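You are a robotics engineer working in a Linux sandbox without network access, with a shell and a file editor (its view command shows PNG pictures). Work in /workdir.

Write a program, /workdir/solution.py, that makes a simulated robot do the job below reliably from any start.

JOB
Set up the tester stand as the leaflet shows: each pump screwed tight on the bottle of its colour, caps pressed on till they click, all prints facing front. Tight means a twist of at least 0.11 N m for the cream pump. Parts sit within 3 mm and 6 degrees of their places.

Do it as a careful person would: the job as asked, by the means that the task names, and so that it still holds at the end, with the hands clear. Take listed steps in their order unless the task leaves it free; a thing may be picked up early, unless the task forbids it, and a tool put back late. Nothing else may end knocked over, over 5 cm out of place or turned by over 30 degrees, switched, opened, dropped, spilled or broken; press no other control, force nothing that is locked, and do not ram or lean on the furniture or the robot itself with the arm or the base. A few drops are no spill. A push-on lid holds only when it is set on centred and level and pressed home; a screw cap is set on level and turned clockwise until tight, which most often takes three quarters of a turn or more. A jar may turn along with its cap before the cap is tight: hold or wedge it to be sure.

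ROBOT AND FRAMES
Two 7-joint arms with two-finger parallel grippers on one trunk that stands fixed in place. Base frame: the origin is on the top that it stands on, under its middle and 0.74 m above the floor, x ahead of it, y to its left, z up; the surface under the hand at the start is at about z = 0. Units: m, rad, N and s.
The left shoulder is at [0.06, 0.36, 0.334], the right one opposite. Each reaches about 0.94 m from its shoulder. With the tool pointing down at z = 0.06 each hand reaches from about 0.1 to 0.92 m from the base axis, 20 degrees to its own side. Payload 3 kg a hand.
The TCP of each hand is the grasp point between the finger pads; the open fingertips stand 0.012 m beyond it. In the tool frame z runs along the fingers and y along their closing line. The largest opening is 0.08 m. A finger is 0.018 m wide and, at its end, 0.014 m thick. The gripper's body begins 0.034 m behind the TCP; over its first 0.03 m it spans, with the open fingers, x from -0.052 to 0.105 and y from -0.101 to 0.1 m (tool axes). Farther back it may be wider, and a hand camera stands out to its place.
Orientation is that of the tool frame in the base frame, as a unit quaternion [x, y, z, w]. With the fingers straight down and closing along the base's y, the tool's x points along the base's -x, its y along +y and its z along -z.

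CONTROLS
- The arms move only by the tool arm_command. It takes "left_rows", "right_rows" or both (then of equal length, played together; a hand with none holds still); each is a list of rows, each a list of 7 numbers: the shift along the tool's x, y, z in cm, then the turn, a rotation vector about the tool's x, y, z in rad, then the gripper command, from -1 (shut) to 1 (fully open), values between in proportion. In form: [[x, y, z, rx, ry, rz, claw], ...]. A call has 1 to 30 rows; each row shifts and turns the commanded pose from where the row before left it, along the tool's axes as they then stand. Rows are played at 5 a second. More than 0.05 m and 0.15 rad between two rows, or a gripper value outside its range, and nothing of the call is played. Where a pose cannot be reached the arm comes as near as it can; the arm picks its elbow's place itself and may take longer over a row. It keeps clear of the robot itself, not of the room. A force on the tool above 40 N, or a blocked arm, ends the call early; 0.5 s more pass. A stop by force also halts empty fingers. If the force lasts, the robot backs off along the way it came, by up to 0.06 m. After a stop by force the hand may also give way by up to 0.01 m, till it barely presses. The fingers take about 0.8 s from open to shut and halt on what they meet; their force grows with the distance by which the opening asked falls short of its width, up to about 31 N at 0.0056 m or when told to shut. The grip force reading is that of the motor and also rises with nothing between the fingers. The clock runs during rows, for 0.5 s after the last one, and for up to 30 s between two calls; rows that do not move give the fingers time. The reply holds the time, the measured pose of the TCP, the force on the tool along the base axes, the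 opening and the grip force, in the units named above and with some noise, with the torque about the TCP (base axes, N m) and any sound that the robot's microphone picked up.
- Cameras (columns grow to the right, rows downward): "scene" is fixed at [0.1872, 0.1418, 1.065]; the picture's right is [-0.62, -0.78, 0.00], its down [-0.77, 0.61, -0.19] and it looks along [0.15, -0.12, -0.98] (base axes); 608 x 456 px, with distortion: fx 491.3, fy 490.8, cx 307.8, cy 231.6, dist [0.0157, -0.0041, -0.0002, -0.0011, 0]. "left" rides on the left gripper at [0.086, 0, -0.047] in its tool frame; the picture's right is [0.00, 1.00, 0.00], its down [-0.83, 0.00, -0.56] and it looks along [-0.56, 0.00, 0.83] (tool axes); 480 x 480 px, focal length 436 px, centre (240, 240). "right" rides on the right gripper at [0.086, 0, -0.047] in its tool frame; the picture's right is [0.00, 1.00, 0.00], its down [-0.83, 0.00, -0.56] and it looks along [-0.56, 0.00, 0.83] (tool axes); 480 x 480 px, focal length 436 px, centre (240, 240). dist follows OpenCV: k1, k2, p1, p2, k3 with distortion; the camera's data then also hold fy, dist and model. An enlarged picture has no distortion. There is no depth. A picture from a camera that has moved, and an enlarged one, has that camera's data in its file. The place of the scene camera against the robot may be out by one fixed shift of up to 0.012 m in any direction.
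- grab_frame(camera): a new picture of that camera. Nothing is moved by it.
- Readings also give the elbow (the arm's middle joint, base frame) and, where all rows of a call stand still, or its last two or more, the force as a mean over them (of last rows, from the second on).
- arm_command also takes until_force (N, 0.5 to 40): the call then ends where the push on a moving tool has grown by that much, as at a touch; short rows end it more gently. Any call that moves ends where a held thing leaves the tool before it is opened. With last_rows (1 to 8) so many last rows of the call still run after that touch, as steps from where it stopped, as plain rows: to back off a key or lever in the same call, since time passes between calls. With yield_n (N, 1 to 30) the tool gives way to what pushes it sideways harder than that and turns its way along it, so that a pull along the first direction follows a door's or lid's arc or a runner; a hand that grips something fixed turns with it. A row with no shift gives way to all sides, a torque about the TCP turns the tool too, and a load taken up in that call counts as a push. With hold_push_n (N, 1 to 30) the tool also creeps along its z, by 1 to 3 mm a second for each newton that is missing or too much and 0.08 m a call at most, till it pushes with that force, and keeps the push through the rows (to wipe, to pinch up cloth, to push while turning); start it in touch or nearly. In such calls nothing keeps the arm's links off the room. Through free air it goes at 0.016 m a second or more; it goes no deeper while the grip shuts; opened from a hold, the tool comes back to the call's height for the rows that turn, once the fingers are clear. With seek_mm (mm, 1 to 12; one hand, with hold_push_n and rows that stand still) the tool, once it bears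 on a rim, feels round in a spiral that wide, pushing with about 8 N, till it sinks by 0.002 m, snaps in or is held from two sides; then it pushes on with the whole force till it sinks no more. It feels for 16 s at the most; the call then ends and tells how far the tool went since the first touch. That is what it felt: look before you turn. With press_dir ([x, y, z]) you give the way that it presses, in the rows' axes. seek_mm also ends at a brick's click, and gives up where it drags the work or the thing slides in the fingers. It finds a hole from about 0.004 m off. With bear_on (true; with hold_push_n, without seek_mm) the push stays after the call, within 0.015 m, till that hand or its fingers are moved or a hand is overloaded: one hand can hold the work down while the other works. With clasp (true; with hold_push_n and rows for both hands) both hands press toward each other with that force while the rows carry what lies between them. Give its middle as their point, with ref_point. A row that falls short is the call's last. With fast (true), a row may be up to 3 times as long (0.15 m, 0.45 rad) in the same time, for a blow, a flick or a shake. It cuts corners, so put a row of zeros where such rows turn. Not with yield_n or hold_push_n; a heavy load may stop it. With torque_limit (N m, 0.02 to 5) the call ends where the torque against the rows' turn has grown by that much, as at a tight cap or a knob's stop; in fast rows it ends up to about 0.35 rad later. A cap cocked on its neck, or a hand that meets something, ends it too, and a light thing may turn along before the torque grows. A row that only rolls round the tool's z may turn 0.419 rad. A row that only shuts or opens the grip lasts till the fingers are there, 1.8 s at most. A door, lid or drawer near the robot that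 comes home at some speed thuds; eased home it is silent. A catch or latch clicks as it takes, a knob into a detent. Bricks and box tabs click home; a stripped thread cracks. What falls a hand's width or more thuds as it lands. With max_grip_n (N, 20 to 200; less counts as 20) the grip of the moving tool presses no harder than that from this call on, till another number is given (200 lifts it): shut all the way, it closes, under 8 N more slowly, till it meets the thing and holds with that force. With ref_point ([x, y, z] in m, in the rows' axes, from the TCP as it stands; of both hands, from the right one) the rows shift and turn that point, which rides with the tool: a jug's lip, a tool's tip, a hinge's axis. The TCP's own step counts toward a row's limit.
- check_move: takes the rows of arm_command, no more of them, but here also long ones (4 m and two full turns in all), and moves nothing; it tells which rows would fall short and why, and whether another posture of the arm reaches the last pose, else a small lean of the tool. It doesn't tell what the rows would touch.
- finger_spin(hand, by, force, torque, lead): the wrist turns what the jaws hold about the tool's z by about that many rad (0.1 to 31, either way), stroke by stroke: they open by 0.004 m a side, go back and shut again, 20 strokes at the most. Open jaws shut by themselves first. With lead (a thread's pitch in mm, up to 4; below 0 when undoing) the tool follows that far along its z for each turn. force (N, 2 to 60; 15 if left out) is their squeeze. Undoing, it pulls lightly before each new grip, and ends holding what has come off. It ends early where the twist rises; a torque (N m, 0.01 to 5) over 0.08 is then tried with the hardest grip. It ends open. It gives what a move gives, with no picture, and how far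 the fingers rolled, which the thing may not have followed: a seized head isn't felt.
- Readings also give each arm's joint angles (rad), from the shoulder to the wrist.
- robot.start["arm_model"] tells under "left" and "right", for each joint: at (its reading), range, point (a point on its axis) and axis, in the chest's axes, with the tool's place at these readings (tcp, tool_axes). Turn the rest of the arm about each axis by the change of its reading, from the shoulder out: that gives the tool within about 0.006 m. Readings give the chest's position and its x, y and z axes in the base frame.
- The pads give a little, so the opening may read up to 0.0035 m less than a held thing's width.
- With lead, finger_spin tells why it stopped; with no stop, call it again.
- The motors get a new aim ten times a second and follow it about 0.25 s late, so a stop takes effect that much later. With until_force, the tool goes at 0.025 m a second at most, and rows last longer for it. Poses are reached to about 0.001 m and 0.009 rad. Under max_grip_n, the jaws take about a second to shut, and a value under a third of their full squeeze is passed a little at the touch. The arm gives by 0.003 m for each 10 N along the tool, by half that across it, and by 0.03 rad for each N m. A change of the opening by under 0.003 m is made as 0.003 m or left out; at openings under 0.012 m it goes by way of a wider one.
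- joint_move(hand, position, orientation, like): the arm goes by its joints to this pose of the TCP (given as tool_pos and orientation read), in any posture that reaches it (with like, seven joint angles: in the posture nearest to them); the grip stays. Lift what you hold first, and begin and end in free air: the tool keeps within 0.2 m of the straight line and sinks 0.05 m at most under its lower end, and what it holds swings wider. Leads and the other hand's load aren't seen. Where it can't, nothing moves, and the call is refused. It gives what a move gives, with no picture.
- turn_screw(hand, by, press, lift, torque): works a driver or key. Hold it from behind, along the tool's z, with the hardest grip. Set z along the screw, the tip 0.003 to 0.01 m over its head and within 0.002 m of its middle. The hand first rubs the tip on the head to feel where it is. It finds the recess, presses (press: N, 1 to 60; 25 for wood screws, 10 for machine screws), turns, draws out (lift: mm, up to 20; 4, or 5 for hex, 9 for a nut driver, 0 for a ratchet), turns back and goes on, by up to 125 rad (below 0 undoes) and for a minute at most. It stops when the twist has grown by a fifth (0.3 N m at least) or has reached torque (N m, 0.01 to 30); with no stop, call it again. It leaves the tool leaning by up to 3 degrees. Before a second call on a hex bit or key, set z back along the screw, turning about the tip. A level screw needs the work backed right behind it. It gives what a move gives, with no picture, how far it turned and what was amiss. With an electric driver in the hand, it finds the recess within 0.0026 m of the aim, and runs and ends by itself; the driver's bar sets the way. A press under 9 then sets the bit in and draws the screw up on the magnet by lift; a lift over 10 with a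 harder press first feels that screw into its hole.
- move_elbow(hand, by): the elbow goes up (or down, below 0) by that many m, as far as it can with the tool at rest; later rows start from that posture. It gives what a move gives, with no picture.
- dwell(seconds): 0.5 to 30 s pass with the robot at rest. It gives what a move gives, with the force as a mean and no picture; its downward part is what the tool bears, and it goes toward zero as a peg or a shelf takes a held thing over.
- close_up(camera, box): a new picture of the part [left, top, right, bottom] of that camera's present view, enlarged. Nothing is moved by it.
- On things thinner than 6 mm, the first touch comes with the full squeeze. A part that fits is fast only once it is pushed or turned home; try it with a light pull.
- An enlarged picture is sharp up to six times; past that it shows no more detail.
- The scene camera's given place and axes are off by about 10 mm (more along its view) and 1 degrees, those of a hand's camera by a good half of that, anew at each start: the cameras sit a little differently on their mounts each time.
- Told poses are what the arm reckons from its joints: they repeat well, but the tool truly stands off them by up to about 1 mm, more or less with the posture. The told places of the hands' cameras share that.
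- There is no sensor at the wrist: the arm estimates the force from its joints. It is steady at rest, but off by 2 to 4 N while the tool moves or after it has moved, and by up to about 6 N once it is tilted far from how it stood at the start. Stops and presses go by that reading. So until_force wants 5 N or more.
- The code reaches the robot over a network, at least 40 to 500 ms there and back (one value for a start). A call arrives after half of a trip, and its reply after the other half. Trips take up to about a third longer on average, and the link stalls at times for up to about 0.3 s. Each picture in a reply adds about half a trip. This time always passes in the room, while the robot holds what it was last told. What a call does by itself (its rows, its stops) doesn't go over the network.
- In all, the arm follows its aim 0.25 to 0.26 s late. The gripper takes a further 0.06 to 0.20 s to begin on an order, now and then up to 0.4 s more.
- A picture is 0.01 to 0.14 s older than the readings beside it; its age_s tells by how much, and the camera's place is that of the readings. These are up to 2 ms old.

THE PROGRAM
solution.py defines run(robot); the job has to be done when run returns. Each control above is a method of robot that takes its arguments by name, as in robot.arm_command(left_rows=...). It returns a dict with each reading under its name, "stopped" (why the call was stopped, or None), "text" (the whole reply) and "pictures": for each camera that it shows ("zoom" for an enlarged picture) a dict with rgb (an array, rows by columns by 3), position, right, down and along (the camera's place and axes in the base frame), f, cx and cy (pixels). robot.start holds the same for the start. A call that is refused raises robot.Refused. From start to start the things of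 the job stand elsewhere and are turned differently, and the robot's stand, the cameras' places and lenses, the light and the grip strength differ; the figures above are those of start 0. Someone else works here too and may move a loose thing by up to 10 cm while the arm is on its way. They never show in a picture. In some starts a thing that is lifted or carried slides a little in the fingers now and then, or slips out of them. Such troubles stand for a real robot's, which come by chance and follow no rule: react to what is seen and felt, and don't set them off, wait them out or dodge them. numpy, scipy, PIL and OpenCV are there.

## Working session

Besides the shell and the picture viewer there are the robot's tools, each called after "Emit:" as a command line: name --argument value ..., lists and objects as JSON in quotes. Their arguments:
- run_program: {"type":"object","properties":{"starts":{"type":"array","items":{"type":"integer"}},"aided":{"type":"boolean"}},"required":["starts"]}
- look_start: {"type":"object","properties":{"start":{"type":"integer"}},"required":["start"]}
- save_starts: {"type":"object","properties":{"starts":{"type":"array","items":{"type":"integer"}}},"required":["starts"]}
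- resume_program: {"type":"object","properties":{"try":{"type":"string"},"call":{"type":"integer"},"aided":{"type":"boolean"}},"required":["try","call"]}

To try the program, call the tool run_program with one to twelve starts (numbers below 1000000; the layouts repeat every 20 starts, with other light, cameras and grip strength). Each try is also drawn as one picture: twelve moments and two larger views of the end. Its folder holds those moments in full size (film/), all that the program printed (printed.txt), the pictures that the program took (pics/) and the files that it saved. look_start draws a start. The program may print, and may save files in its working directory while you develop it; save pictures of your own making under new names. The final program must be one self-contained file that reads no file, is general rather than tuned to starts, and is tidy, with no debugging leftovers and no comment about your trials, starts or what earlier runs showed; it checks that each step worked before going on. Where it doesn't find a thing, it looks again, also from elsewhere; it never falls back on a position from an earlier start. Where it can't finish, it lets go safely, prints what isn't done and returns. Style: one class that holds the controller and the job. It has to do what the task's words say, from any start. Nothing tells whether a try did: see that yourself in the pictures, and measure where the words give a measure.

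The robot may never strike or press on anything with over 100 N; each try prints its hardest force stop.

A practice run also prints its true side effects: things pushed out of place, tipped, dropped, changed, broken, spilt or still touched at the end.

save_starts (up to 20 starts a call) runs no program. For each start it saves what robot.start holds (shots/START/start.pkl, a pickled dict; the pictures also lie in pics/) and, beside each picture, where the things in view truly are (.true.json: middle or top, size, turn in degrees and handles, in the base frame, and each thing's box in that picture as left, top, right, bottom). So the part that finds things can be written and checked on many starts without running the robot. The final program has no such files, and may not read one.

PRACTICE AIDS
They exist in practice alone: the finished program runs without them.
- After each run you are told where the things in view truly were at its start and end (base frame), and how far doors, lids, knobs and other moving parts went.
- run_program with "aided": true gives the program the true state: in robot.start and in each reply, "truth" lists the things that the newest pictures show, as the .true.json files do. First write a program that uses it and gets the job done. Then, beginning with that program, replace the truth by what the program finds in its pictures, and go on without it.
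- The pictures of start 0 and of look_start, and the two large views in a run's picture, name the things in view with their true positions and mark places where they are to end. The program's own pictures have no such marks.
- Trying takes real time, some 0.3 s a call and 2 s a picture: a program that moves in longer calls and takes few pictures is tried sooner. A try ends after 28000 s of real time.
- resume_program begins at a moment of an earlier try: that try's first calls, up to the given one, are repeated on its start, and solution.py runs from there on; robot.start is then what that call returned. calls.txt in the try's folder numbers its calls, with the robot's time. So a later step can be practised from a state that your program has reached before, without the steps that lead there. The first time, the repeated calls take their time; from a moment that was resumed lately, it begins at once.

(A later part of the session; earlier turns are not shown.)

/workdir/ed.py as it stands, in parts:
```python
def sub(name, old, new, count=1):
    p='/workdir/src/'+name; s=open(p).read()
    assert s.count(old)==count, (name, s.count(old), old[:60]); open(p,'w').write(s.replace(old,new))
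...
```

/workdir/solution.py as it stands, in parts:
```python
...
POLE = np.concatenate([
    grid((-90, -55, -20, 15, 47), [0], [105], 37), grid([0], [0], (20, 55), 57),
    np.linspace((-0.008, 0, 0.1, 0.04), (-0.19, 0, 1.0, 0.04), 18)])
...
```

View /workdir/pics/a.png

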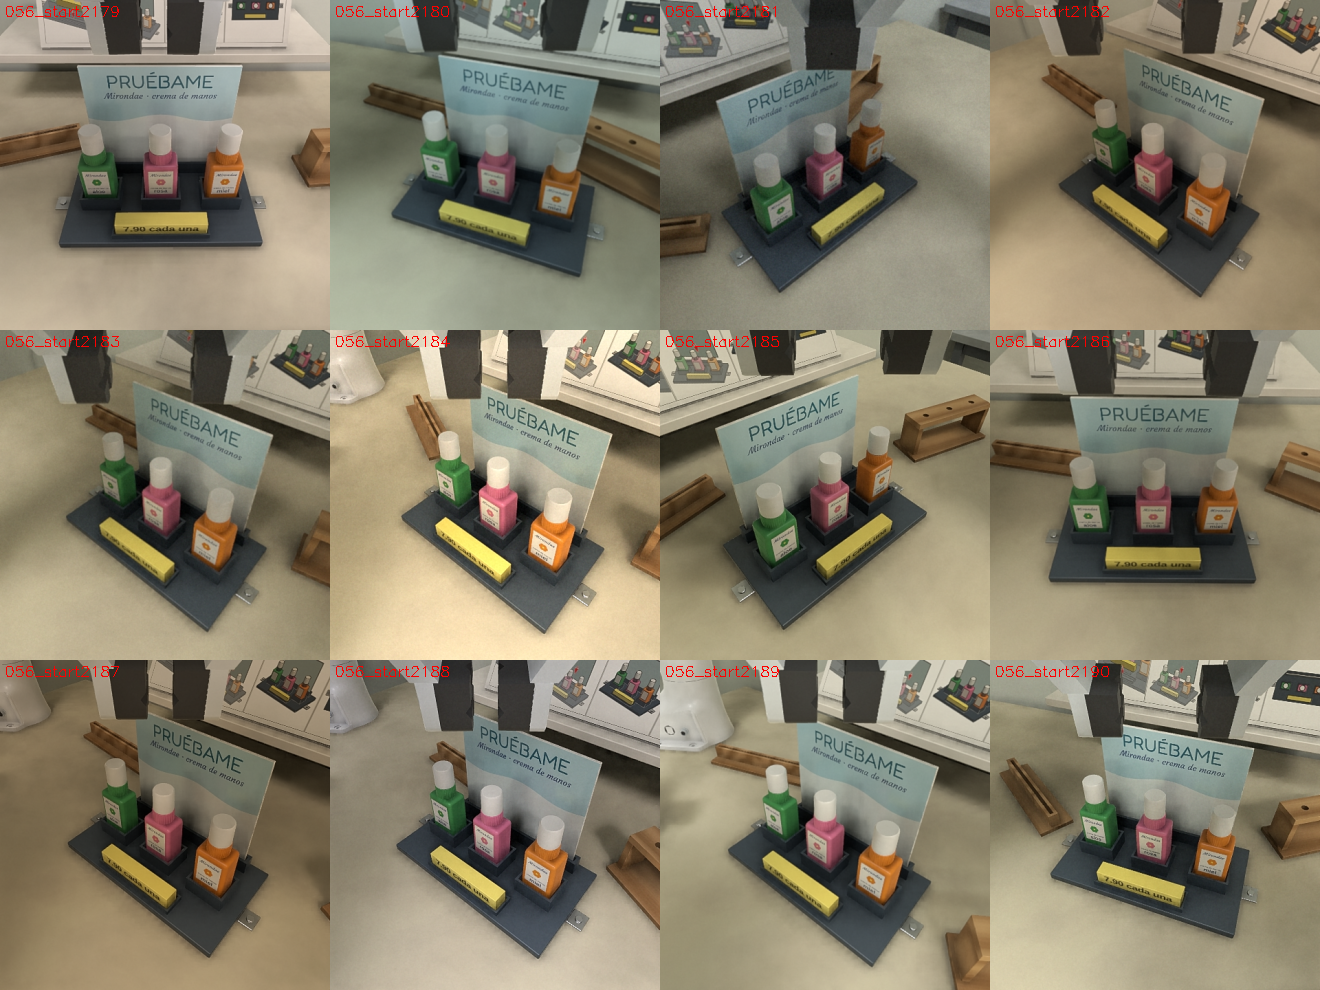

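```bash
cd /workdir && cp -r src src_056 && ./build.sh && cp solution.py solution_056.py && python -m pyflakes solution.py 2>&1 | head; cat src/30_vision.py | sed -n 1,250p
```

```text
python3.13: No module named pyflakes
    # Pictures

    def view_of(self, picture, camera):
        """A picture with its camera's data, in colours relative to the table's."""
        rgb = cv2.GaussianBlur(np.asarray(picture["rgb"], np.float32), (0, 0), 0.6)
        told = shift(*picture["position"])
        told[:3, :3] = Rotation.from_matrix(
            np.array([picture["right"], picture["down"], picture["along"]]).T).as_matrix()
        return Record(camera=camera, told=told, error=np.eye(4), raw=rgb, masks={},
                      balls=POLE,
                      focal=np.array([picture["f"], picture.get("fy", picture["f"])]),
                      centre=np.array([picture["cx"], picture["cy"]]) - 0.5,
                      lens=np.array(picture.get("dist", np.zeros(5)), float),
                      size=np.array(rgb.shape[1::-1]))

    def snapshot(self, camera):
        """A new picture, with balls round the robot as it then stood."""
        view = self.view_of(self.call("grab_frame", camera=camera)["pictures"][camera], camera)
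        for arm in self.arms.values():
            centres, radii = self.arm_balls(arm, self.posture(arm), self.hand_balls(self.width(arm)))
            radii += np.where(np.arange(len(radii)) < len(arm.radii), -0.012, 0.0025)
            view.balls = np.vstack([view.balls, np.column_stack([centres, radii])])
        return view

    def robot_depths(self, view):
        """How far off the robot itself stands in each pixel."""
        if "robot" not in view.masks:
            view.masks["robot"] = np.full(view.size[::-1], 9, np.float32)
            pixels, depths = self.project(view, view.balls[:, :3])
            for index in np.argsort(-depths):
                radius, depth = view.balls[index, 3], depths[index]
                if depth > radius + 0.01:
                    cv2.circle(view.masks["robot"], tuple(map(int, pixels[index])),
                               int(radius * view.focal[0] / depth), float(depth), -1)
        return view.masks["robot"]

    def eye(self, view):
        return view.told @ self.mount[view.camera] @ view.error

    def project(self, view, points):
        """Pixels and depths of points of the base frame."""
        eye = self.eye(view)
        seen = (points - eye[:3, 3]) @ eye[:3, :3]
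        flat = seen[..., :2] / np.maximum(seen[..., 2:], 0.01)
        square = np.minimum((flat ** 2).sum(-1, keepdims=True), 1.0)
        flat = flat * (1 + square * (view.lens[0] + square * view.lens[1]))
        return flat * view.focal + view.centre, seen[..., 2]

    def point_at(self, view, pixels, height):
        """Where the rays through these pixels meet a level plane."""
        eye = self.eye(view)
        flat = (np.asarray(pixels, float) - view.centre) / view.focal
        flat = flat / (1 + view.lens[0] * (flat ** 2).sum(-1, keepdims=True))
        rays = np.concatenate([flat, np.ones_like(flat[..., :1])], -1) @ eye[:3, :3].T
        return eye[:3, 3] + rays * (height - eye[2, 3]) / np.minimum(rays[..., 2:], -0.05)

    @staticmethod
    def sample(image, pixels):
        if not len(pixels):
            return np.zeros(pixels.shape[:-1] + image.shape[2:])
        places = pixels.reshape(len(pixels), -1, 2).astype(np.float32)
        values = cv2.remap(image, places, None, cv2.INTER_LINEAR, borderMode=cv2.BORDER_REPLICATE)
        return values.reshape(pixels.shape[:-1] + image.shape[2:])

    @staticmethod
    def chroma(rgb):
        """Redness, yellowness and brightness."""
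        red, green, blue = np.moveaxis(rgb, -1, 0)
        total = red + green + blue
        scale = 1.5 / (total + 0.2)
        return (red - green) * scale, ((red + green) / 2 - blue) * 1.15 * scale, total / 3

    def balance(self, views):
        """Learns the colour that the table has in a camera: the commonest warm one."""
        rgb = np.concatenate([view.raw[::4, ::4].reshape(-1, 3) for view in views])
        red, yellow, bright = self.chroma(rgb / 150)
        warm = (bright > 0.45) & (bright < 1.55) & (yellow > 0.05)
        counts, reds, yellows = np.histogram2d(
            red[warm], yellow[warm], [np.arange(-0.1, 0.2, 0.004), np.arange(0, 0.32, 0.004)])
        counts = cv2.GaussianBlur(counts, (0, 0), 2)
        peaks = np.argwhere((counts == cv2.dilate(counts, np.ones((7, 7))))
                            & (counts > 0.3 * counts.max()))
        row, column = peaks[peaks[:, 1].argmax()]
        table = warm & (np.hypot(red - reds[row] - 0.002, yellow - yellows[column] - 0.002) < 0.02)
        self.table_colour[views[0].camera] = np.median(rgb[table], 0)
        for view in views:
            view.masks = {}

    def mask(self, view, colour):
        """How much each pixel has this colour, from 0 to 255. Where red is overexposed, it is
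        taken to be as strong as green at least."""
        if colour not in view.masks:
            rgb = cv2.GaussianBlur(view.raw, (0, 0), 0.8)
            tones = rgb / self.table_colour[view.camera].astype(np.float32)
            tones[..., 0] += np.maximum(tones[..., 1] - tones[..., 0], 0) * ramp(rgb[..., 0], 230, 245)
            red, yellow, bright = self.chroma(tones)
            warmth, across = 0.55 * red + 0.83 * yellow, red - 0.68 * yellow
            shares = {
                "green": ramp(-red, 0.05, 0.14) * ramp(yellow, -0.08, -0.03),
                "pink": ramp(across, 0.05, 0.14) * ramp(red, 0.04, 0.1),
                "orange": ramp(warmth, 0.22, 0.34) * ramp(red, 0.11, 0.17),
                "yellow": ramp(-across, 0.045, 0.085) * ramp(red, -0.05, -0.02),
                "wood": ramp(warmth, 0.08, 0.16) * ramp(-warmth, -0.42, -0.34) * ramp(-abs(across), -0.07, -0.04),
                "teal": ramp(-red, 0.045, 0.075) * ramp(-yellow, 0.06, 0.1) * ramp(bright, 0.4, 0.5),
                "white": ramp(-yellow, 0.02, 0.05) * ramp(-abs(red + 0.015), -0.05, -0.035) * ramp(bright, 0.4, 0.55),
                "slate": np.maximum(ramp(-yellow, 0.04, 0.08) * ramp(-bright, -1.1, -0.9), ramp(-bright, -0.2, -0.12)),
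            }
            view.masks.update({name: (255 * share).astype(np.uint8) for name, share in shares.items()})
        return view.masks[colour]

    def share(self, view, colour, pixels):
        return self.sample(self.mask(view, colour), pixels) / 255

    def tone(self, view, pixels):
        """The colours at some pixels, relative to the table's."""
        return self.sample(view.raw, pixels) / self.table_colour[view.camera]

    # Fitting models to pictures

    @staticmethod
    def behind(eye, points, boxes, grow):
        """Which points have one of the boxes between them and the eye."""
        way = eye - points
        way = np.where(abs(way) < 1e-9, 1e-9, way)[:, None]
        near = (boxes[:, 0] - grow - points[:, None]) / way
        far = (boxes[:, 1] + grow - points[:, None]) / way
        enter, leave = np.minimum(near, far).max(-1), np.maximum(near, far).min(-1)
        return ((enter < leave) & (leave > 0) & (enter < 1)).any(1)

    def visible(self, view, points, thing):
        """Which points lie in the picture, not hidden by the robot or by other things."""
        pixels, depth = self.project(view, points)
        shown = (depth > 0.03) & ((pixels > 4) & (pixels < view.size - 5)).all(1)
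        column, row = np.clip(pixels, 0, view.size - 1).astype(int).T
        shown &= self.robot_depths(view)[row, column] > depth - 0.012
        eye = self.eye(view)[:3, 3]
        for other in self.things.values():
            if other is not thing and other.pose is not None and shown.any():
                local = apply(inverse(other.pose), np.vstack([eye, points]))
                lifted = local[1:] + unit(local[0] - local[1:]) * 0.004
                shown &= ~self.behind(local[0], lifted, other.shape.boxes, 0.0007)
        return shown

    def in_front(self, view, pose, hull):
        """The part of a convex piece that lies before the camera."""
        ahead = self.project(view, apply(pose, hull))[1][:, None] - 0.025
        front = ahead[:, 0] > 0
        part = ahead[front, None] / (ahead[front, None] - ahead[~front])
        cuts = hull[front, None] + part * (hull[~front] - hull[front, None])
        return np.vstack([hull[front], cuts.reshape(-1, 3)])

    def outline(self, view, thing, pose, coloured=False):
        """Visible points on the outline of a thing or of its coloured part, with outward
        normals in the picture."""
        points, normals, polygons = [], [], []
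        for hull in thing.shape.patches if coloured else thing.shape.hulls:
            if coloured and thing.colour == "white":  # lower down it takes on the table's colour
                hull = hull[(hull - thing.shape.middle) @ pose[2, :3] > -MM]
            hull = self.in_front(view, pose, hull)
            if len(hull) < 4:
                return np.zeros((0, 3)), np.zeros((0, 2))
            pixels, depth = self.project(view, apply(pose, hull))
            ring = cv2.convexHull(pixels.astype(np.float32), returnPoints=False)[:, 0]
            ring = np.append(ring, ring[0])
            sides = np.diff(pixels[ring], axis=0)
            outward = unit(sides[:, ::-1] * [1, -1])
            arc = np.append(0, np.cumsum(length(sides) + 1e-6))
            step = max(3.0, thing.shape.size / 50 * view.focal[0] / depth.mean())
            where = np.interp(np.arange(step / 2, arc[-1], step), arc, np.arange(len(arc)))
            side = where.astype(int)
            points.append(hull[ring[side]] + (where - side)[:, None]
                          * (hull[ring[side + 1]] - hull[ring[side]]))
            normals.append(outward[side])
            polygons.append((outward, (outward * pixels[ring[:-1]]).sum(1)))
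        owner = np.repeat(np.arange(len(points)), [len(part) for part in points])
        points, normals = np.concatenate(points), np.concatenate(normals)
        eye = apply(inverse(pose), self.eye(view)[None, :3, 3])[0]
        keep = ~self.behind(eye, points, thing.shape.shades, 0.0)
        points = apply(pose, points)
        pixels = self.project(view, points)[0] + normals
        for index, (outward, offset) in enumerate(polygons):
            keep &= (owner == index) | ((pixels @ outward.T - offset).max(1) > 1)
        keep &= self.visible(view, points, thing)
        return points[keep], normals[keep]

    def inner_lines(self, view, thing, pose):
        """Visible points on the lines within a thing's outline, with their normals."""
        points, ways, facing = np.moveaxis(thing.shape.lines, 1, 0)
        eye = apply(inverse(pose), self.eye(view)[None, :3, 3])[0]
        keep = (unit(eye - points) * facing).sum(1) > 0.2
        keep &= ~self.behind(eye, points, thing.shape.boxes, -0.0003)
        ahead, points = apply(pose, points + ways * MM), apply(pose, points)
        keep &= self.visible(view, points, thing)
        along = self.project(view, ahead[keep])[0] - self.project(view, points[keep])[0]
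        return points[keep], unit(along[:, ::-1] * [1, -1])

    @staticmethod
    def crossings(pixels, normals, steps):
        """Pixels across each edge, in three rows along it."""
        along = normals[:, None, None, ::-1] * [1, -1] * np.array([-2, 0, 2])[:, None]
        return pixels[:, None, None] + normals[:, None, None] * steps[:, None, None] + along

    def colour_steps(self, view, colour, pixels, normals, reach):
        """How far outward the colour ends at each point, and how clearly."""
        width = int(np.clip(reach / 3, 2, 6))
        steps = np.arange(-int(reach) - width, int(reach) + width) + 0.5
        profile = self.share(view, colour, self.crossings(pixels, normals, steps)).mean(2)
        total = np.cumsum(np.pad(profile, ((0, 0), (1, 0))), 1)
        drop = (2 * total[:, width:-width] - total[:, :-2 * width] - total[:, 2 * width:]) / width
        offsets = np.arange(-int(reach), int(reach) + 1)
        best = (drop * np.exp(-0.3 * (offsets / reach) ** 2)).argmax(1)
        return offsets[best], ramp(drop[np.arange(len(best)), best], 0.2, 0.6)

    def sharp_edges(self, view, pixels, normals, reach):
        """The nearest edge at each point to a fraction of a pixel, and how clear it is."""
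        steps = np.arange(-reach - 1, reach + 1.1, 0.5)
        profile = self.tone(view, self.crossings(pixels, normals, steps)).mean(2)
        slope = length(profile[:, 2:] - profile[:, :-2])
        before, peak, after = slope[:, :-2], slope[:, 1:-1], slope[:, 2:]
        steps = steps[2:-2]
        worth = np.sqrt(peak) * (peak >= before) * (peak >= after) * np.exp(-0.5 * (steps / reach) ** 2)
        best = np.arange(len(worth)), worth.argmax(1)
        bend = np.minimum(before[best] - 2 * peak[best] + after[best], -1e-9)
        offsets = steps[best[1]] + np.clip(0.25 * (before[best] - after[best]) / bend, -0.25, 0.25)
        return offsets, ramp(peak[best], 0.008, 0.03) * (worth[best] > 0)

    def edge_errors(self, view, thing, pose, reach):
        """Model points, how they move the picture's edges, and how far off they are (m).
        A reach above 0 looks that far for the end of the thing's colour, one below 0 for a
        sharp edge; 0 takes the sharp edges close by, with those inside the outline."""
        points, normals = self.outline(view, thing, pose, reach > 0)
        if not reach:
            points, normals = map(np.concatenate, zip((points, normals),
                                                      self.inner_lines(view, thing, pose)))
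        if len(points) < 6:
            return None
        pixels, depth = self.project(view, points)
        pixel = depth / view.focal[0]
        if reach > 0:
            offsets, clear = self.colour_steps(view, thing.colour, pixels, normals, max(3, reach / pixel.mean()))
            spread = np.maximum(pixel, reach / 3)
        else:
            offsets, clear = self.sharp_edges(view, pixels, normals,
                                              np.clip(round((-reach or 0.0008) / pixel.mean()), 2, 8))
            spread = np.hypot(0.4 * pixel, 0.00015)
        inward = -(normals * (pixels - view.centre) / view.focal).sum(1)
        return points, np.column_stack([normals, inward]), offsets * pixel, spread, clear

    def fit(self, thing, views, pose, freedom, reaches, origin=None, calibrate=False):
```

```bash
cd /workdir && sed -n 302,620p src/30_vision.py
```

```text
    def refit(self, thing, views, freedom=(0.002, 0.002, 1e-6, 1e-6, 1e-6, 0.004)):
        """The pose, within a few millimetres of the known one, that fits some pictures best."""
        fits = [self.fit(thing, views, shift(x, y) @ thing.pose, freedom, (-0.0015, -0.001, 0, 0))
                for x, y in product((0, -0.002, 0.002), repeat=2)]
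        return max(fits, key=lambda pose: self.snugness(thing, views, pose)
                   * np.exp(-(length(pose[:3, 3] - thing.pose[:3, 3]) / 0.007) ** 2))

    def support(self, thing, views, pose, slack=0.002):
        """The share of the outline where the thing's colour ends, and how many points show.
        The card has no one colour, so any sharp edge counts for it."""
        total = count = 0
        for view in views:
            points, normals = self.outline(view, thing, pose, thing.kind != "card")
            if len(points):
                pixels, depth = self.project(view, points)
                step = normals * np.maximum(2.0, slack * view.focal[0] / depth)[:, None]
                if thing.kind == "card":
                    offsets, clear = self.sharp_edges(view, pixels, normals, 4)
                    total += (clear * (abs(offsets) < 1.5)).sum()
                else:
                    deep, inside, outside = (self.share(view, thing.colour, pixels + way * step) for way in (-2, -1, 1))
                    total += (np.maximum(deep, inside) - outside).sum()
                count += len(points)
        return total / max(count, 1), count

    # Finding things

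    def blobs(self, thing, view, height):
        """Pixels where a patch of the thing's colour and size shows, with how well its size fits."""
        mask = ((self.mask(view, thing.colour) > 127) & (self.robot_depths(view) > 5)).astype(np.uint8)
        for other in self.things.values():
            known = other.pose is not None and other is not thing and other is not self.stand
            for hull in other.shape.hulls if known else ():
                pixels, depth = self.project(view, apply(other.pose, hull))
                if depth.min() > 0.03:
                    cv2.fillConvexPoly(mask, cv2.convexHull(pixels.astype(np.int32)), 0)
        mask = cv2.morphologyEx(mask, cv2.MORPH_OPEN, np.ones((3, 3), np.uint8))
        mask = cv2.morphologyEx(mask, cv2.MORPH_CLOSE, np.ones((7, 7), np.uint8))
        _, _, stats, centres = cv2.connectedComponentsWithStats(mask)
        places = self.point_at(view, centres[1:], height)
        depths = self.project(view, places)[1]
        share = stats[1:, cv2.CC_STAT_AREA] * (depths / view.focal[0]) ** 2 / thing.shape.area
        keep = (share > 0.2) & (share < 3) & (length(places[:, :2]) < 1.1)
        keep &= self.visible(view, places, thing) & (self.room_gaps(places, 0.0, [thing]) > 0.002)
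        return [(min(part, 1 / part), view, pixel) for part, pixel in zip(share[keep], centres[1:][keep])]

    def fallen_cards(self, card, views):
        """Poses of a card that is askew in a slot, or leans with its foot along some line on the table:
        those whose outline lies best on the straight lines in the pictures."""
        feet, nearness, rest = [], [], self.things["rest"]
        for view in views:
            edges = cv2.Canny(view.raw.astype(np.uint8), 15, 35)
            lines = cv2.HoughLinesP(edges, 1, DEGREE / 2, 30, minLineLength=45, maxLineGap=6)
            lines = np.zeros((0, 2, 2), np.int32) if lines is None else lines.reshape(-1, 2, 2)
            apart = cv2.distanceTransform(cv2.polylines(np.ones_like(edges), lines, False, 0), cv2.DIST_L2, 3)
            nearness.append(np.exp(-(apart / 7) ** 2) - 0.3)
            feet += [frame(start, angle_about(UP, X, end - start) * UP) @ shift(0.1)
                     for line in self.point_at(view, lines, 0.002) for start, end in (line, line[::-1])]
        leans = np.array([spin(x=lean * DEGREE) for lean in range(-78, 79, 3) if abs(lean) > 6])
        poses = np.concatenate([card.seat @ askew_in_slot(0.022), *(foot @ leans for foot in feet)]
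                               + ([] if rest.pose is None else [rest.pose @ shift(z=0.008) @ askew_in_slot(0.024)]))
        scores = np.zeros(len(poses))
        for view, near in zip(views, nearness):
            pixels = self.project(view, apply(poses, CARD_EDGES))[0].astype(int)
            shown = ((pixels >= 0) & (pixels < view.size)).all(-1) & (self.facing(view, poses) > 0.2)[:, None]
            scores += (near[pixels[..., 1] * shown, pixels[..., 0] * shown] * shown).sum(1)
        return poses[np.argsort(-scores)[:20]]

    def guesses(self, thing, views, level):
        """Sets of poses that a thing may have at one place, the likelier places first. It lies
        at this level over the table."""
        holder, places = HOLDERS.get(thing.kind, (None, ()))
        if holder and self.things[holder].pose is not None and not level:
            yield [self.things[holder].pose @ place for place in places]
        if thing.last_seen is not None and thing.seat is not None and not level:
            yield [self.first_rest(thing)]
            if thing.kind == "card":
                yield self.fallen_cards(thing, views[:10])
        rests = [shift(z=level) @ resting(thing.shape, up) for up in thing.shape.rests]
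        heights = [apply(rest, thing.shape.middle[None])[0, 2] for rest in rests]
        found = [blob for view in views if rests for blob in self.blobs(thing, view, heights[0])]
        for _, view, pixel in sorted(found, key=lambda blob: -blob[0])[:10]:
            reach, poses = min(thing.shape.size / 8, 0.025), []
            asides = [np.zeros(3), *(circle(50, 0, 6) if thing is self.stand else ())]
            for rest, height in zip(rests, heights):
                place = self.point_at(view, pixel, height) * [1, 1, 0]
                yaws = np.linspace(0, 2 * np.pi, thing.shape.turns if upright(rest) else 9, endpoint=False)
                fits = [self.fit(thing, [view], frame(place + aside, yaw * UP) @ rest, LOOSE,
                                 (reach, reach / 2, reach / 3)) for aside, yaw in product(asides, yaws)]
                poses += sorted(fits, key=lambda pose: -self.credit(thing, [view], pose, reach / 4))[:1 + len(asides)]
            yield poses

    def credit(self, thing, views, pose, slack=0.002):
        """The support of a pose, less where little of it shows."""
        share, count = self.support(thing, views, pose, slack)
        return share * count / (count + 10)

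    def merit(self, thing, views, pose):
        """How well a pose agrees with both the colours and the edges, from 0 to 1."""
        return (self.credit(thing, views, pose) + self.snugness(thing, views, pose, EDGE_ERROR)) / 2

    def refined(self, thing, views, pose, freedom=NEAR):
        """A pose fitted from up to a centimetre off. The card has no one colour, and in a slot it
        can only lean."""
        if thing.kind != "card":
            return self.fit(thing, views, pose, freedom, (0.008, 0.005, 0.003, -0.002, 0, 0))
        if not on_edge(pose):
            return self.fit(thing, views, pose, ASKEW, (-0.006, -0.006, -0.004, -0.003, -0.002, 0, 0))
        fits = [self.fit(thing, views, pose @ spin(x=lean), LEANING, (-0.002, -0.0015, -0.001, 0, 0), pose)
                for lean in np.linspace(-2.5, 2.5, 5) * DEGREE]
        return max(fits, key=lambda fit: self.snugness(thing, views, fit, EDGE_ERROR))

    def has_room(self, thing, pose):
        """Whether a thing in this pose sits in its seat, or its core keeps out of all other things."""
        low, high = thing.shape.boxes[0]
        core = (low + high) / 2 + 0.35 * (high - low) * np.array(list(product((-1, 0, 1), repeat=3)))
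        return self.in_place(thing, pose) or self.room_gaps(apply(pose, core), 0.0, [thing], floor=0).min() > 0

    def facing(self, view, poses):
        """How squarely a camera sees the card's faces, from 0 to 1."""
        return abs((unit(self.eye(view)[:3, 3] - poses[..., :3, 3]) * poses[..., :3, 1]).sum(-1))

    def best_views(self, thing, views, pose):
        """The few pictures that show most of a thing; a corner, or the card's edge, fits many things."""
        views = [view for view in views if thing.kind != "card" or self.facing(view, pose) > 0.2]
        return sorted(views, key=lambda view: -len(self.outline(view, thing, pose)[0]))[:3]

    def locate(self, thing, views):
        """Looks for a thing all over some pictures; tells whether it was found. Once it has
        been lost, it may have either end up, or lie askew on something."""
        best, found, thing.pose, lost = 0.0, None, None, thing.last_seen is not None
        for level in (0, 0.008, 0.025):
            for poses in self.guesses(thing, views, level):
                for pose in poses:
                    some = self.best_views(thing, views, pose)
                    for reach in (0.02, 0.015, 0.01, 0.006) if level else ():
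                        pose = self.fit(thing, some, pose, ASKEW, (reach, reach))
                    pose = self.refined(thing, some, pose, ASKEW if level else NEAR)
                    merit = self.merit(thing, some, pose) - 0.05 * (not upright(pose)) - 0.1 * (level > 0)
                    if merit > best and self.credit(thing, some, pose) > 0.42 and self.has_room(thing, pose):
                        best, found = merit, pose
                if best > 0.75:
                    break
            if best > 0.65 or not lost:
                break
        thing.pose = found if best > lost * (0.72 if thing.kind == "card" else 0.52) else None
        thing.votes = np.array([0.0 if lost or upright(twin) else -10.0 for twin in thing.shape.twins])
        return thing.pose is not None

    def confirm(self, thing, views):
        """Refines a thing's pose where it was last seen; tells whether it is still there.
        The card's place is that of its rest, which shows from all sides."""
        pose, rest = thing.pose, self.things["rest"]
        slotted = inverse(rest.pose) @ pose if thing.kind == "card" and rest.pose is not None else None
        if slotted is not None and on_edge(pose) and (abs(slotted[:2, 3]) < (0.11, 0.01)).all():
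            if not self.confirm(rest, views):
                return False
            pose = (rest.pose @ frame(slotted[:3, 3] * [1, 0, 1], np.arcsin(slotted[0, 2]) * Y)
                    @ spin(z=np.pi * (slotted[0, 0] < 0)))
        fits = self.refined(thing, views, pose), self.fit(thing, views, pose, NEAR, (-0.0015, 0, 0))
        snugness = [self.snugness(thing, views, fit, EDGE_ERROR) for fit in fits]
        fitted = fits[int(snugness[1] > snugness[0] + 0.02)]
        there = self.credit(thing, views, fitted) > np.interp(max(snugness), (0.4, 0.5, 0.8), (0.4, 0.15, 0))
        if there:
            thing.pose = pose if thing.kind == "card" else fitted
        return there

    def read_mark(self, thing, views):
        """Turns a thing's pose into the twin of it whose print or opening the pictures show."""
        if thing.kind in MARKS:
            twins = thing.shape.twins
            thing.votes += [sum(self.mark_shows(thing, view, thing.pose @ twin) for view in views) for twin in twins]
            best = thing.votes.argmax()
            thing.pose, thing.votes = thing.pose @ twins[best], thing.votes[np.arange(len(twins)) ^ best]

    @staticmethod
    def certainty(thing):
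        return thing.votes[0] - thing.votes[1:].max(initial=-10)

    def mark_shows(self, thing, view, pose):
        """Up to 1 where the mark shows as the pose has it, down to -1 where it does not."""
        points, normal = apply(pose, MARKS[thing.kind][0]), pose[:3, :3] @ MARKS[thing.kind][1]
        way = self.eye(view)[:3, 3] - points.mean(0)
        facing = unit(way) @ normal
        shown = self.visible(view, points, thing)
        if facing < 0.2 or shown.mean() < 0.5:
            return 0.0
        pixels = self.project(view, points)[0]
        tones = self.tone(view, pixels)
        if thing.kind == "bottle":  # a white label
            label = np.median(tones[shown], 0)
            marked = ramp(label.min() / label.max(), 0.65, 0.85)
        elif thing.kind == "cap":  # a dark hollow within the rim
            edge, hollow = np.median(tones[:, 1].reshape(2, -1), axis=1)
            marked = ramp(1 - hollow / edge, 0.08, 0.25)
        elif thing.kind == "block":  # fine lettering in the upper rows alone
            rows = tones[:, 1].reshape(-1, 6)
            fine, coarse = (gaussian_filter1d(rows, blur, axis=0) for blur in (0.8, 4))
            ink = (abs(fine - coarse) / coarse.max(1, keepdims=True))[shown.reshape(-1, 6).mean(1) > 0.4]
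            marked = ramp(np.median(ink[:, 3:]) - np.median(ink[:, :3]), 0.004, 0.02)
        else:  # a coloured band
            marked = ramp(self.share(view, thing.colour, pixels[shown]).mean(), 0.1, 0.4)
        return (2 * marked - 1) * shown.mean() * ramp(facing * 0.3 / length(way), 0.12, 0.6)

    # Looking about

    def viewpoint(self, arms, target, distance, headings=None, leans=(0, 20, 34), thing=None):
        """The easiest arm and posture from which a camera sees a point, or None. The camera
        looks toward a heading (rad), leaning from straight down (degrees)."""
        headings = np.arange(0, 360, 30) * DEGREE if headings is None else headings
        choices = []
        for heading, lean in product(headings, np.array(leans) * DEGREE):
            eye = target - distance * np.array([np.sin(lean) * np.cos(heading),
                                                np.sin(lean) * np.sin(heading), -np.cos(lean)])
            pose = shift(*eye) @ pointing(heading, lean - CAMERA_PITCH) @ shift(*-CAMERA_PLACE)
            sight = np.linspace(target + 0.05 * unit(eye - target), eye, 14)
            hidden = (self.room_gaps(sight, 0.0, [thing]) < 0.012).any()
            for arm in arms:
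                carried = self.carried_by(arm)
                other = self.other(arm)
                if min(self.hand_gaps(pose[None], carried)) > 0.02:
                    found = self.best_posture(arm, [pose], carried,
                                              partner=None if other.load else self.parking(other))
                    if found:
                        choices.append((found[0] + 3 * hidden + 0.6 * (arm is not self.active), arm, found[1]))
        return min(choices, key=lambda choice: choice[0])[1:] if choices else None

    def look_at(self, target, distance, arms=None, **options):
        """A list with a picture of a point from a hand's camera; empty if none can see it."""
        for _ in range(2):
            found = self.viewpoint(arms or self.arms.values(), target, distance, **options)
            if found:
                with suppress(NoWay):
                    self.take_turn(*found)
                    return [self.snapshot(found[0].hand)]
        return []

    def find_stand(self):
        """Finds the stand in the scene camera; else the arms draw in, and their cameras help."""
        stand, best, found = self.stand, 0.45, None
        for reach, inward in ((None, 0), (0.36, 0), (0.3, 60), (0.3, 100)):
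            for arm in self.arms.values() if reach else ():
                place = arm.base + unit((self.tool(arm)[:3, 3] - arm.base) * [1, 1, 0]) * reach + 0.38 * UP
                self.glide(arm, shift(*place) @ pointing(-np.sign(arm.base[1]) * inward * DEGREE))
            for camera in ("scene", *HANDS) if reach else ("scene",):
                views = [self.snapshot(camera)]
                self.balance(views)
                if self.locate(stand, views):
                    shown = self.visible(views[0], apply(stand.pose, stand.shape.corners), stand).mean()
                    merit = self.merit(stand, views, stand.pose) * ramp(shown, 0.2, 0.7)
                    best, found = max((best, found), (merit, stand.pose), key=lambda fit: fit[0])
            if best > 0.58:
                break
        stand.pose = found
        if found is None:
            raise Setback("the stand was not found")
        self.furnish()

    def furnish(self):
        """Tells from the stand's pose where the furniture is and where each part belongs."""
        if self.stand.pose[:2, 1] @ self.stand.pose[:2, 3] < 0:
            self.stand.pose = self.stand.pose @ spin(z=np.pi)
        self.things["room"].pose = self.stand.pose
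        self.things["leaflet"].pose = self.stand.pose @ frame((0, 0.228, 0.14), (-29 * DEGREE, 0, 0))
        seats = {"block": (0, -54, 12), "card": (0, 60, 12)}
        for number, (colour, x) in enumerate(zip(COLOURS, (-85, 0, 85)), 1):
            seats.update({f"{colour} bottle": (x, 0, 12), f"{colour} pump": (x, 0, 94), f"cap {number}": (x, 0, 111)})
        for name, place in seats.items():
            self.things[name].seat = self.stand.pose @ shift(*np.array(place) * MM)

    def calibrate(self, arm):
        """Learns how a hand's camera sits on its mount, from views of the stand."""
        middle = self.stand.pose[:3, 3]
        outward = np.arctan2(*(middle - arm.base)[1::-1])
        views, self.mount[arm.hand] = [], np.eye(4)
        for heading, leans, distance, ahead, aside in (
                (-100, (10, 25), 0.38, 0, 0.08), (-35, (35, 25), 0.45, 0, -0.1), (0, (-5, 5), 0.33, -0.05, 0),
                (0, (20, 10), 0.5, 0.1, 0), (35, (35, 25), 0.38, 0, 0.08), (100, (10, 25), 0.38, 0, -0.08)):
            heading = outward + heading * DEGREE
            target = middle + (spin(z=heading) @ shift(ahead, aside))[:3, 3]
            views += self.look_at(target, distance, [arm], leans=leans, thing=self.stand,
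                                  headings=heading + np.array([-15, 0, 15]) * DEGREE)
        if len(views) < 3:
            raise Setback(f"the {arm.hand} camera cannot be brought over the stand")
        self.balance(views)
        fit = partial(self.fit, self.stand, freedom=(*LOOSE[:5], 0.1), calibrate=True)
        pose = fit(views, self.stand.pose, reaches=(0.04, 0.03, 0.02, 0.012, 0.008, 0.005, 0.003))
        for least in (0, 0.8, 0):  # once without the pictures that have caught on the wrong edges
            scores = [self.snugness(self.stand, [view], pose, EDGE_ERROR) for view in views]
            pose = fit([view for view, score in zip(views, scores) if score >= least * np.median(scores)],
                       pose, reaches=(-0.004, -0.003, -0.002, -0.002, 0, 0, 0, 0))
        if self.credit(self.stand, views, pose) < 0.5:
            raise Setback(f"the {arm.hand} camera does not see the stand where it should")
        self.stand.pose = pose
        self.furnish()
        return views

    def missing(self):
        return [thing for thing in self.things.values() if thing.colour and thing.pose is None]

    def take_stock(self, views):
        """Looks for the missing things, and measures them once all that hides them is known."""
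        for thing in [thing for thing in self.missing() if self.locate(thing, views)]:
            self.confirm(thing, views)
            self.read_mark(thing, views)

    def survey(self, views=()):
        """Looks over the table, and again from elsewhere while something is missing."""
        views = list(views)
        spots = [(-0.22, 0.08), (-0.46, 0.06), (-0.42, -0.16), (-0.15, -0.2),
                 (0.12, -0.22), (0.4, -0.18), (0.32, 0.08)]
        wider = [(0.55, 0.05), (0.2, 0.15), (0, -0.3), (-0.1, 0.1), (-0.3, -0.05), (-0.6, -0.1), (-0.6, 0.2)]
        for leans, spots in (((0, 15), spots), ((25, 35), wider), ((35, 45), spots)):
            for x, y in spots:
                views += self.look_at((self.stand.pose @ shift(x, y))[:3, 3], 0.44, leans=leans)
            self.take_stock(views)
            if not self.missing():
                return
```

```bash
cd /workdir && ls && cat build.sh && grep -n "def view_of" -A 22 src/30_vision.py
```

```text
__pycache__
base_dev.py
bfaces.pkl
build.sh
col.py
crops.py
dev.py
e1.py
e2.py
e3.py
ed.py
ends.py
ev.py
faces.pkl
fit0.npy
fitstand.py
ih.py
jm.pkl
kin_dev.py
ld.py
lg.py
lp.py
meas.py
mkres.py
mont.py
notes.txt
o1.txt
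o2.txt
pics
pv.py
r_card.py
r_cardfall.py
r_cardgo.py
r_chaos.py
r_cling.py
r_cling2.py
r_drag.py
r_drop.py
r_full.py
r_go.py
r_pano.py
r_shelf.py
r_survey.py
r_t.py
r_tmp.py
r_unstick.py
res_tmp.py
room.py
routes.pkl
runs
rv.py
shots
shp.py
shp1.py
shp2.py
shp3.py
solution.py
solution_024.py
solution_031.py
solution_056.py
src
src_017
src_019
src_020
src_027
src_032
src_033
src_034
src_041
src_044
src_045
src_048
src_056
start0
survey.py
t.py
t1.py
t10.py
t100.pkl
t100.py
t101.py
t102.py
t103.py
t104.py
t105.py
t106.py
t107.py
t108.py
t109.py
t11.py
t110.py
t111.py
t112.py
t113.py
t114.pkl
t114.py
t115.pkl
t115.py
t116.py
t117.py
t117a.pkl
t117b.pkl
t118.pkl
t118.py
t12.py
t13.py
t14.py
t15.py
t16.py
t17.py
t18.py
t19.py
t2.py
t20.py
t21.py
t22.py
t23.py
t24.py
t25.py
t26.py
t27.py
t28.py
t29.py
t3.py
t30.py
t31.py
t32.py
t33.py
t34.py
t35.py
t36.py
t37.py
t38.py
t39.py
t4.py
t40.py
t41.py
t42.py
t43.py
t44.py
t45.py
t46.py
t47.py
t48.py
t49.py
t5.py
t50.py
t6.py
t60.py
t61.py
t62.py
t62_0.pkl
t62_1.pkl
t63.py
t7.py
t70.py
t71.py
t72.py
t73.py
t74.py
t75.py
t8.py
t80.py
t81.py
t82.py
t83.py
t84.py
t85.py
t86.py
t87.py
t88.py
t89.py
t9.py
t90.py
t91.py
t92.py
t93.py
t94.py
t95.pkl
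t95.py
t96.py
t97.py
t98.py
t99.py
t_models.py
tk.py
vis.py
x1.py
x2.py
x_a.py
x_b.py
x_c.py
x_d.py
xh.py
#!/bin/bash
# build.sh [dev tail]
cd /workdir; cat src/[1-8]*.py > solution.py
if [ -n "$1" ]; then cat "$@" >> solution.py; else cat src/90_run.py >> solution.py; fi
python -m py_compile solution.py
4:    def view_of(self, picture, camera):
5-        """A picture with its camera's data, in colours relative to the table's."""
6-        rgb = cv2.GaussianBlur(np.asarray(picture["rgb"], np.float32), (0, 0), 0.6)
7-        told = shift(*picture["position"])
8-        told[:3, :3] = Rotation.from_matrix(
9-            np.array([picture["right"], picture["down"], picture["along"]]).T).as_matrix()
10-        return Record(camera=camera, told=told, error=np.eye(4), raw=rgb, masks={},
11-                      balls=POLE,
12-                      focal=np.array([picture["f"], picture.get("fy", picture["f"])]),
13-                      centre=np.array([picture["cx"], picture["cy"]]) - 0.5,
14-                      lens=np.array(picture.get("dist", np.zeros(5)), float),
15-                      size=np.array(rgb.shape[1::-1]))
16-
17-    def snapshot(self, camera):
18-        """A new picture, with balls round the robot as it then stood."""
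19-        view = self.view_of(self.call("grab_frame", camera=camera)["pictures"][camera], camera)
20-        for arm in self.arms.values():
21-            centres, radii = self.arm_balls(arm, self.posture(arm), self.hand_balls(self.width(arm)))
22-            radii += np.where(np.arange(len(radii)) < len(arm.radii), -0.012, 0.0025)
23-            view.balls = np.vstack([view.balls, np.column_stack([centres, radii])])
24-        return view
25-
26-    def robot_depths(self, view):
```

```bash
cd /workdir && python - <<'E'
from ed import *
sub(V,'''"""A picture with its camera's data, in colours relative to the table's."""''','''"""A picture, slightly smoothed, with its camera's data."""''')
sub(V,'''raw=rgb, masks={},
                      balls=POLE,
''','''raw=rgb, masks={}, balls=POLE,
''')
E
./build.sh && wc -l solution.py && sed -n 76,195p src/20_robot.py
```

```text
2213 solution.py
    @staticmethod
    def link_poses(arm, postures):
        """How each link has moved since the start."""
        poses = [np.broadcast_to(np.eye(4), postures.shape[:-1] + (4, 4))]
        for point, axis, angles in zip(arm.points, arm.axes, np.moveaxis(postures - arm.zero, -1, 0)):
            joint = poses[0].copy()
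            joint[..., :3, :3] = about(axis, angles)
            joint[..., :3, 3] = point - joint[..., :3, :3] @ point
            poses.append(poses[-1] @ joint)
        return np.stack(poses, -3)

    def tool_at(self, arm, postures):
        return self.link_poses(arm, postures)[..., 7, :, :] @ arm.tool

    @staticmethod
    def postures_for(arm, pose):
        """The postures that reach a tool pose, for many angles of the last joint."""
        axes, points = arm.axes, arm.points
        last = np.arange(*arm.limits[6], 0.04) - arm.zero[6]
        whole, back = pose[:3, :3] @ arm.tool[:3, :3].T, about(axes[6], -last)
        turn = whole @ back
        offset = turned(whole, points[6] - back @ points[6] - arm.tool[:3, 3]) + pose[:3, 3]
        span = length(turn @ points[4] + offset - points[0])
        fore, upper = points[4] - points[3], points[0] - points[3]
        cosine = (fore @ fore + upper @ upper - span ** 2) / (2 * length(fore) * length(upper))
        shoulder = turned(undone(turn), points[0] - offset) - points[4]
        middle, found = arm.limits.mean(1), []
        for elbow_sign, wrist_sign in product((1, -1), repeat=2):
            bend = angle_about(axes[3], fore, upper) + elbow_sign * np.arccos(np.clip(cosine, -1, 1))
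            elbow = about(axes[3], bend)
            *wrist, exists = two_angles(axes[4], axes[5], shoulder,
                                        turned(undone(elbow), upper) - fore, wrist_sign)
            rest = turn @ undone(elbow @ about(axes[4], wrist[0]) @ about(axes[5], wrist[1]))
            for sign in (1, -1):
                *swing, _ = two_angles(axes[0], axes[1], axes[2], rest @ axes[2], sign)
                twist = undone(about(axes[0], swing[0]) @ about(axes[1], swing[1])) @ rest
                angles = [*swing, angle_about(axes[2], axes[1], twist @ axes[1]), bend, *wrist, last]
                postures = (np.stack(angles, -1) + arm.zero - middle + np.pi) % (2 * np.pi) - np.pi + middle
                inside = (postures > arm.limits[:, 0] + 0.115) & (postures < arm.limits[:, 1] - 0.115)
                found.append(postures[exists & (abs(cosine) < 0.985) & inside.all(1)])
        return np.concatenate(found)

    @staticmethod
    def hand_balls(opening, load=None, grasp=None):
        """Balls round the fingers, the hand and its load, in the tool frame."""
        half = opening / MM / 2
        parts = [grid(xs, (-half - out, half + out), zs, radius) for xs, out, zs, radius in FINGER] + [HAND]
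        for low, high in load.shape.boxes / MM if load else ():
            radius = max(6, min(high - low) / 2)
            balls = grid(*(np.linspace(a + radius * 0.7, b - radius * 0.7, int((b - a) / radius / 2.5) + 2)
                           for a, b in zip(low, high)), radius)
            balls[:, :2] *= 0.6 if load.shape.round else 1
            parts.append(np.column_stack([apply(inverse(grasp), balls[:, :3]), balls[:, 3]]))
        return np.concatenate(parts)

    def arm_balls(self, arm, postures, carried):
        """Centres and radii of an arm's balls and of those that its tool carries."""
        links = self.link_poses(arm, postures)
        own = links[..., arm.links, :, :]
        centres = np.concatenate([turned(own[..., :3, :3], arm.centres) + own[..., :3, 3],
                                  apply(links[..., 7, :, :] @ arm.tool, carried[:, :3])], -2)
        return centres, np.append(arm.radii, carried[:, 3])

    def carried_by(self, arm):
        return self.hand_balls(self.width(arm), arm.load, arm.grasp)

    def other(self, arm):
        return self.arms[HANDS[1 - HANDS.index(arm.hand)]]

    # Clearance

    def room_gaps(self, centres, radii, skip=(), floor=-1.0, within=0.06):
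        """How far each ball stays off the things and above a floor; at most within."""
        points = centres.reshape(-1, 3)
        radii = np.broadcast_to(radii, centres.shape[:-1]).ravel()
        gaps = np.minimum(points[:, 2] - radii - floor, within)
        held = [arm.load for arm in self.arms.values()]
        for thing in self.things.values():
            if thing.pose is None or any(thing is spared for spared in (*skip, *held)):
                continue
            local, boxes = (points - thing.pose[:3, 3]) @ thing.pose[:3, :3], thing.shape.boxes
            if thing.shape.round:
                local = np.column_stack([length(local[:, :2]), 0 * radii, local[:, 2]])
            outside = np.maximum(boxes[:, 0].min(0) - local, local - boxes[:, 1].max(0)).max(1)
            near = np.flatnonzero(outside - radii < within)
            local = local[near, None]
            apart = length(np.maximum(np.maximum(boxes[:, 0] - local, local - boxes[:, 1]), 0))
            gaps[near] = np.minimum(gaps[near], apart.min(1, initial=1) - radii[near])
        return gaps.reshape(centres.shape[:-1])

    def hand_gaps(self, poses, carried, skip=()):
        """The least gaps of the hand in some poses: to the room, and to the zone round the
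        robot's fixed parts in which the arm tends to hold back."""
        centres = apply(poses, carried[:, :3])
        apart = (cdist(centres.reshape(-1, 3), self.fixtures[:, :3]) - self.fixtures[:, 3]).min(1)
        return (self.room_gaps(centres, carried[:, 3], skip, self.floor).min(),
                (apart.reshape(len(poses), -1) - carried[:, 3]).min())

    def clearance(self, arm, postures, carried, skip=(), partner=None):
        """The least gap of each posture to the room and the robot. partner is the other
        arm's posture, if not its present one."""
        other = self.other(arm)
        centres, radii = self.arm_balls(arm, postures, carried)
        links = np.append(arm.links, np.full(len(carried), 7))
        moving, outer, inner = links >= 2, links >= 5, links <= 2
        moved = centres[:, moving]
        gaps = self.room_gaps(moved, radii[moving], skip, self.floor).min(1)
        fixed, sizes = self.arm_balls(other, self.posture(other) if partner is None else partner,
                                      self.carried_by(other))
        fixed = np.vstack([fixed, POLE[:, :3], self.robot.start["pictures"]["scene"]["position"]])
        sizes = np.concatenate([sizes + 0.007, POLE[:, 3], [0.06]])
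        points = moved.reshape(-1, 3)
        near = (np.maximum(points.min(0) - fixed, fixed - points.max(0)).max(1) - sizes) < 0.13
        apart = (cdist(points, fixed[near]) - sizes[near]).min(1, initial=1)
        gaps = np.minimum(gaps, (apart.reshape(len(postures), -1) - radii[moving]).min(1))
        for first, second, spare in ((outer, inner, 0.01), (links == 7, (links == 4) | (links == 3), 0.0)):
            apart = length(centres[:, first, None] - centres[:, None, second])
            gaps = np.minimum(gaps, (apart - radii[first, None] - radii[second]).min((1, 2)) + spare)
        return gaps
```

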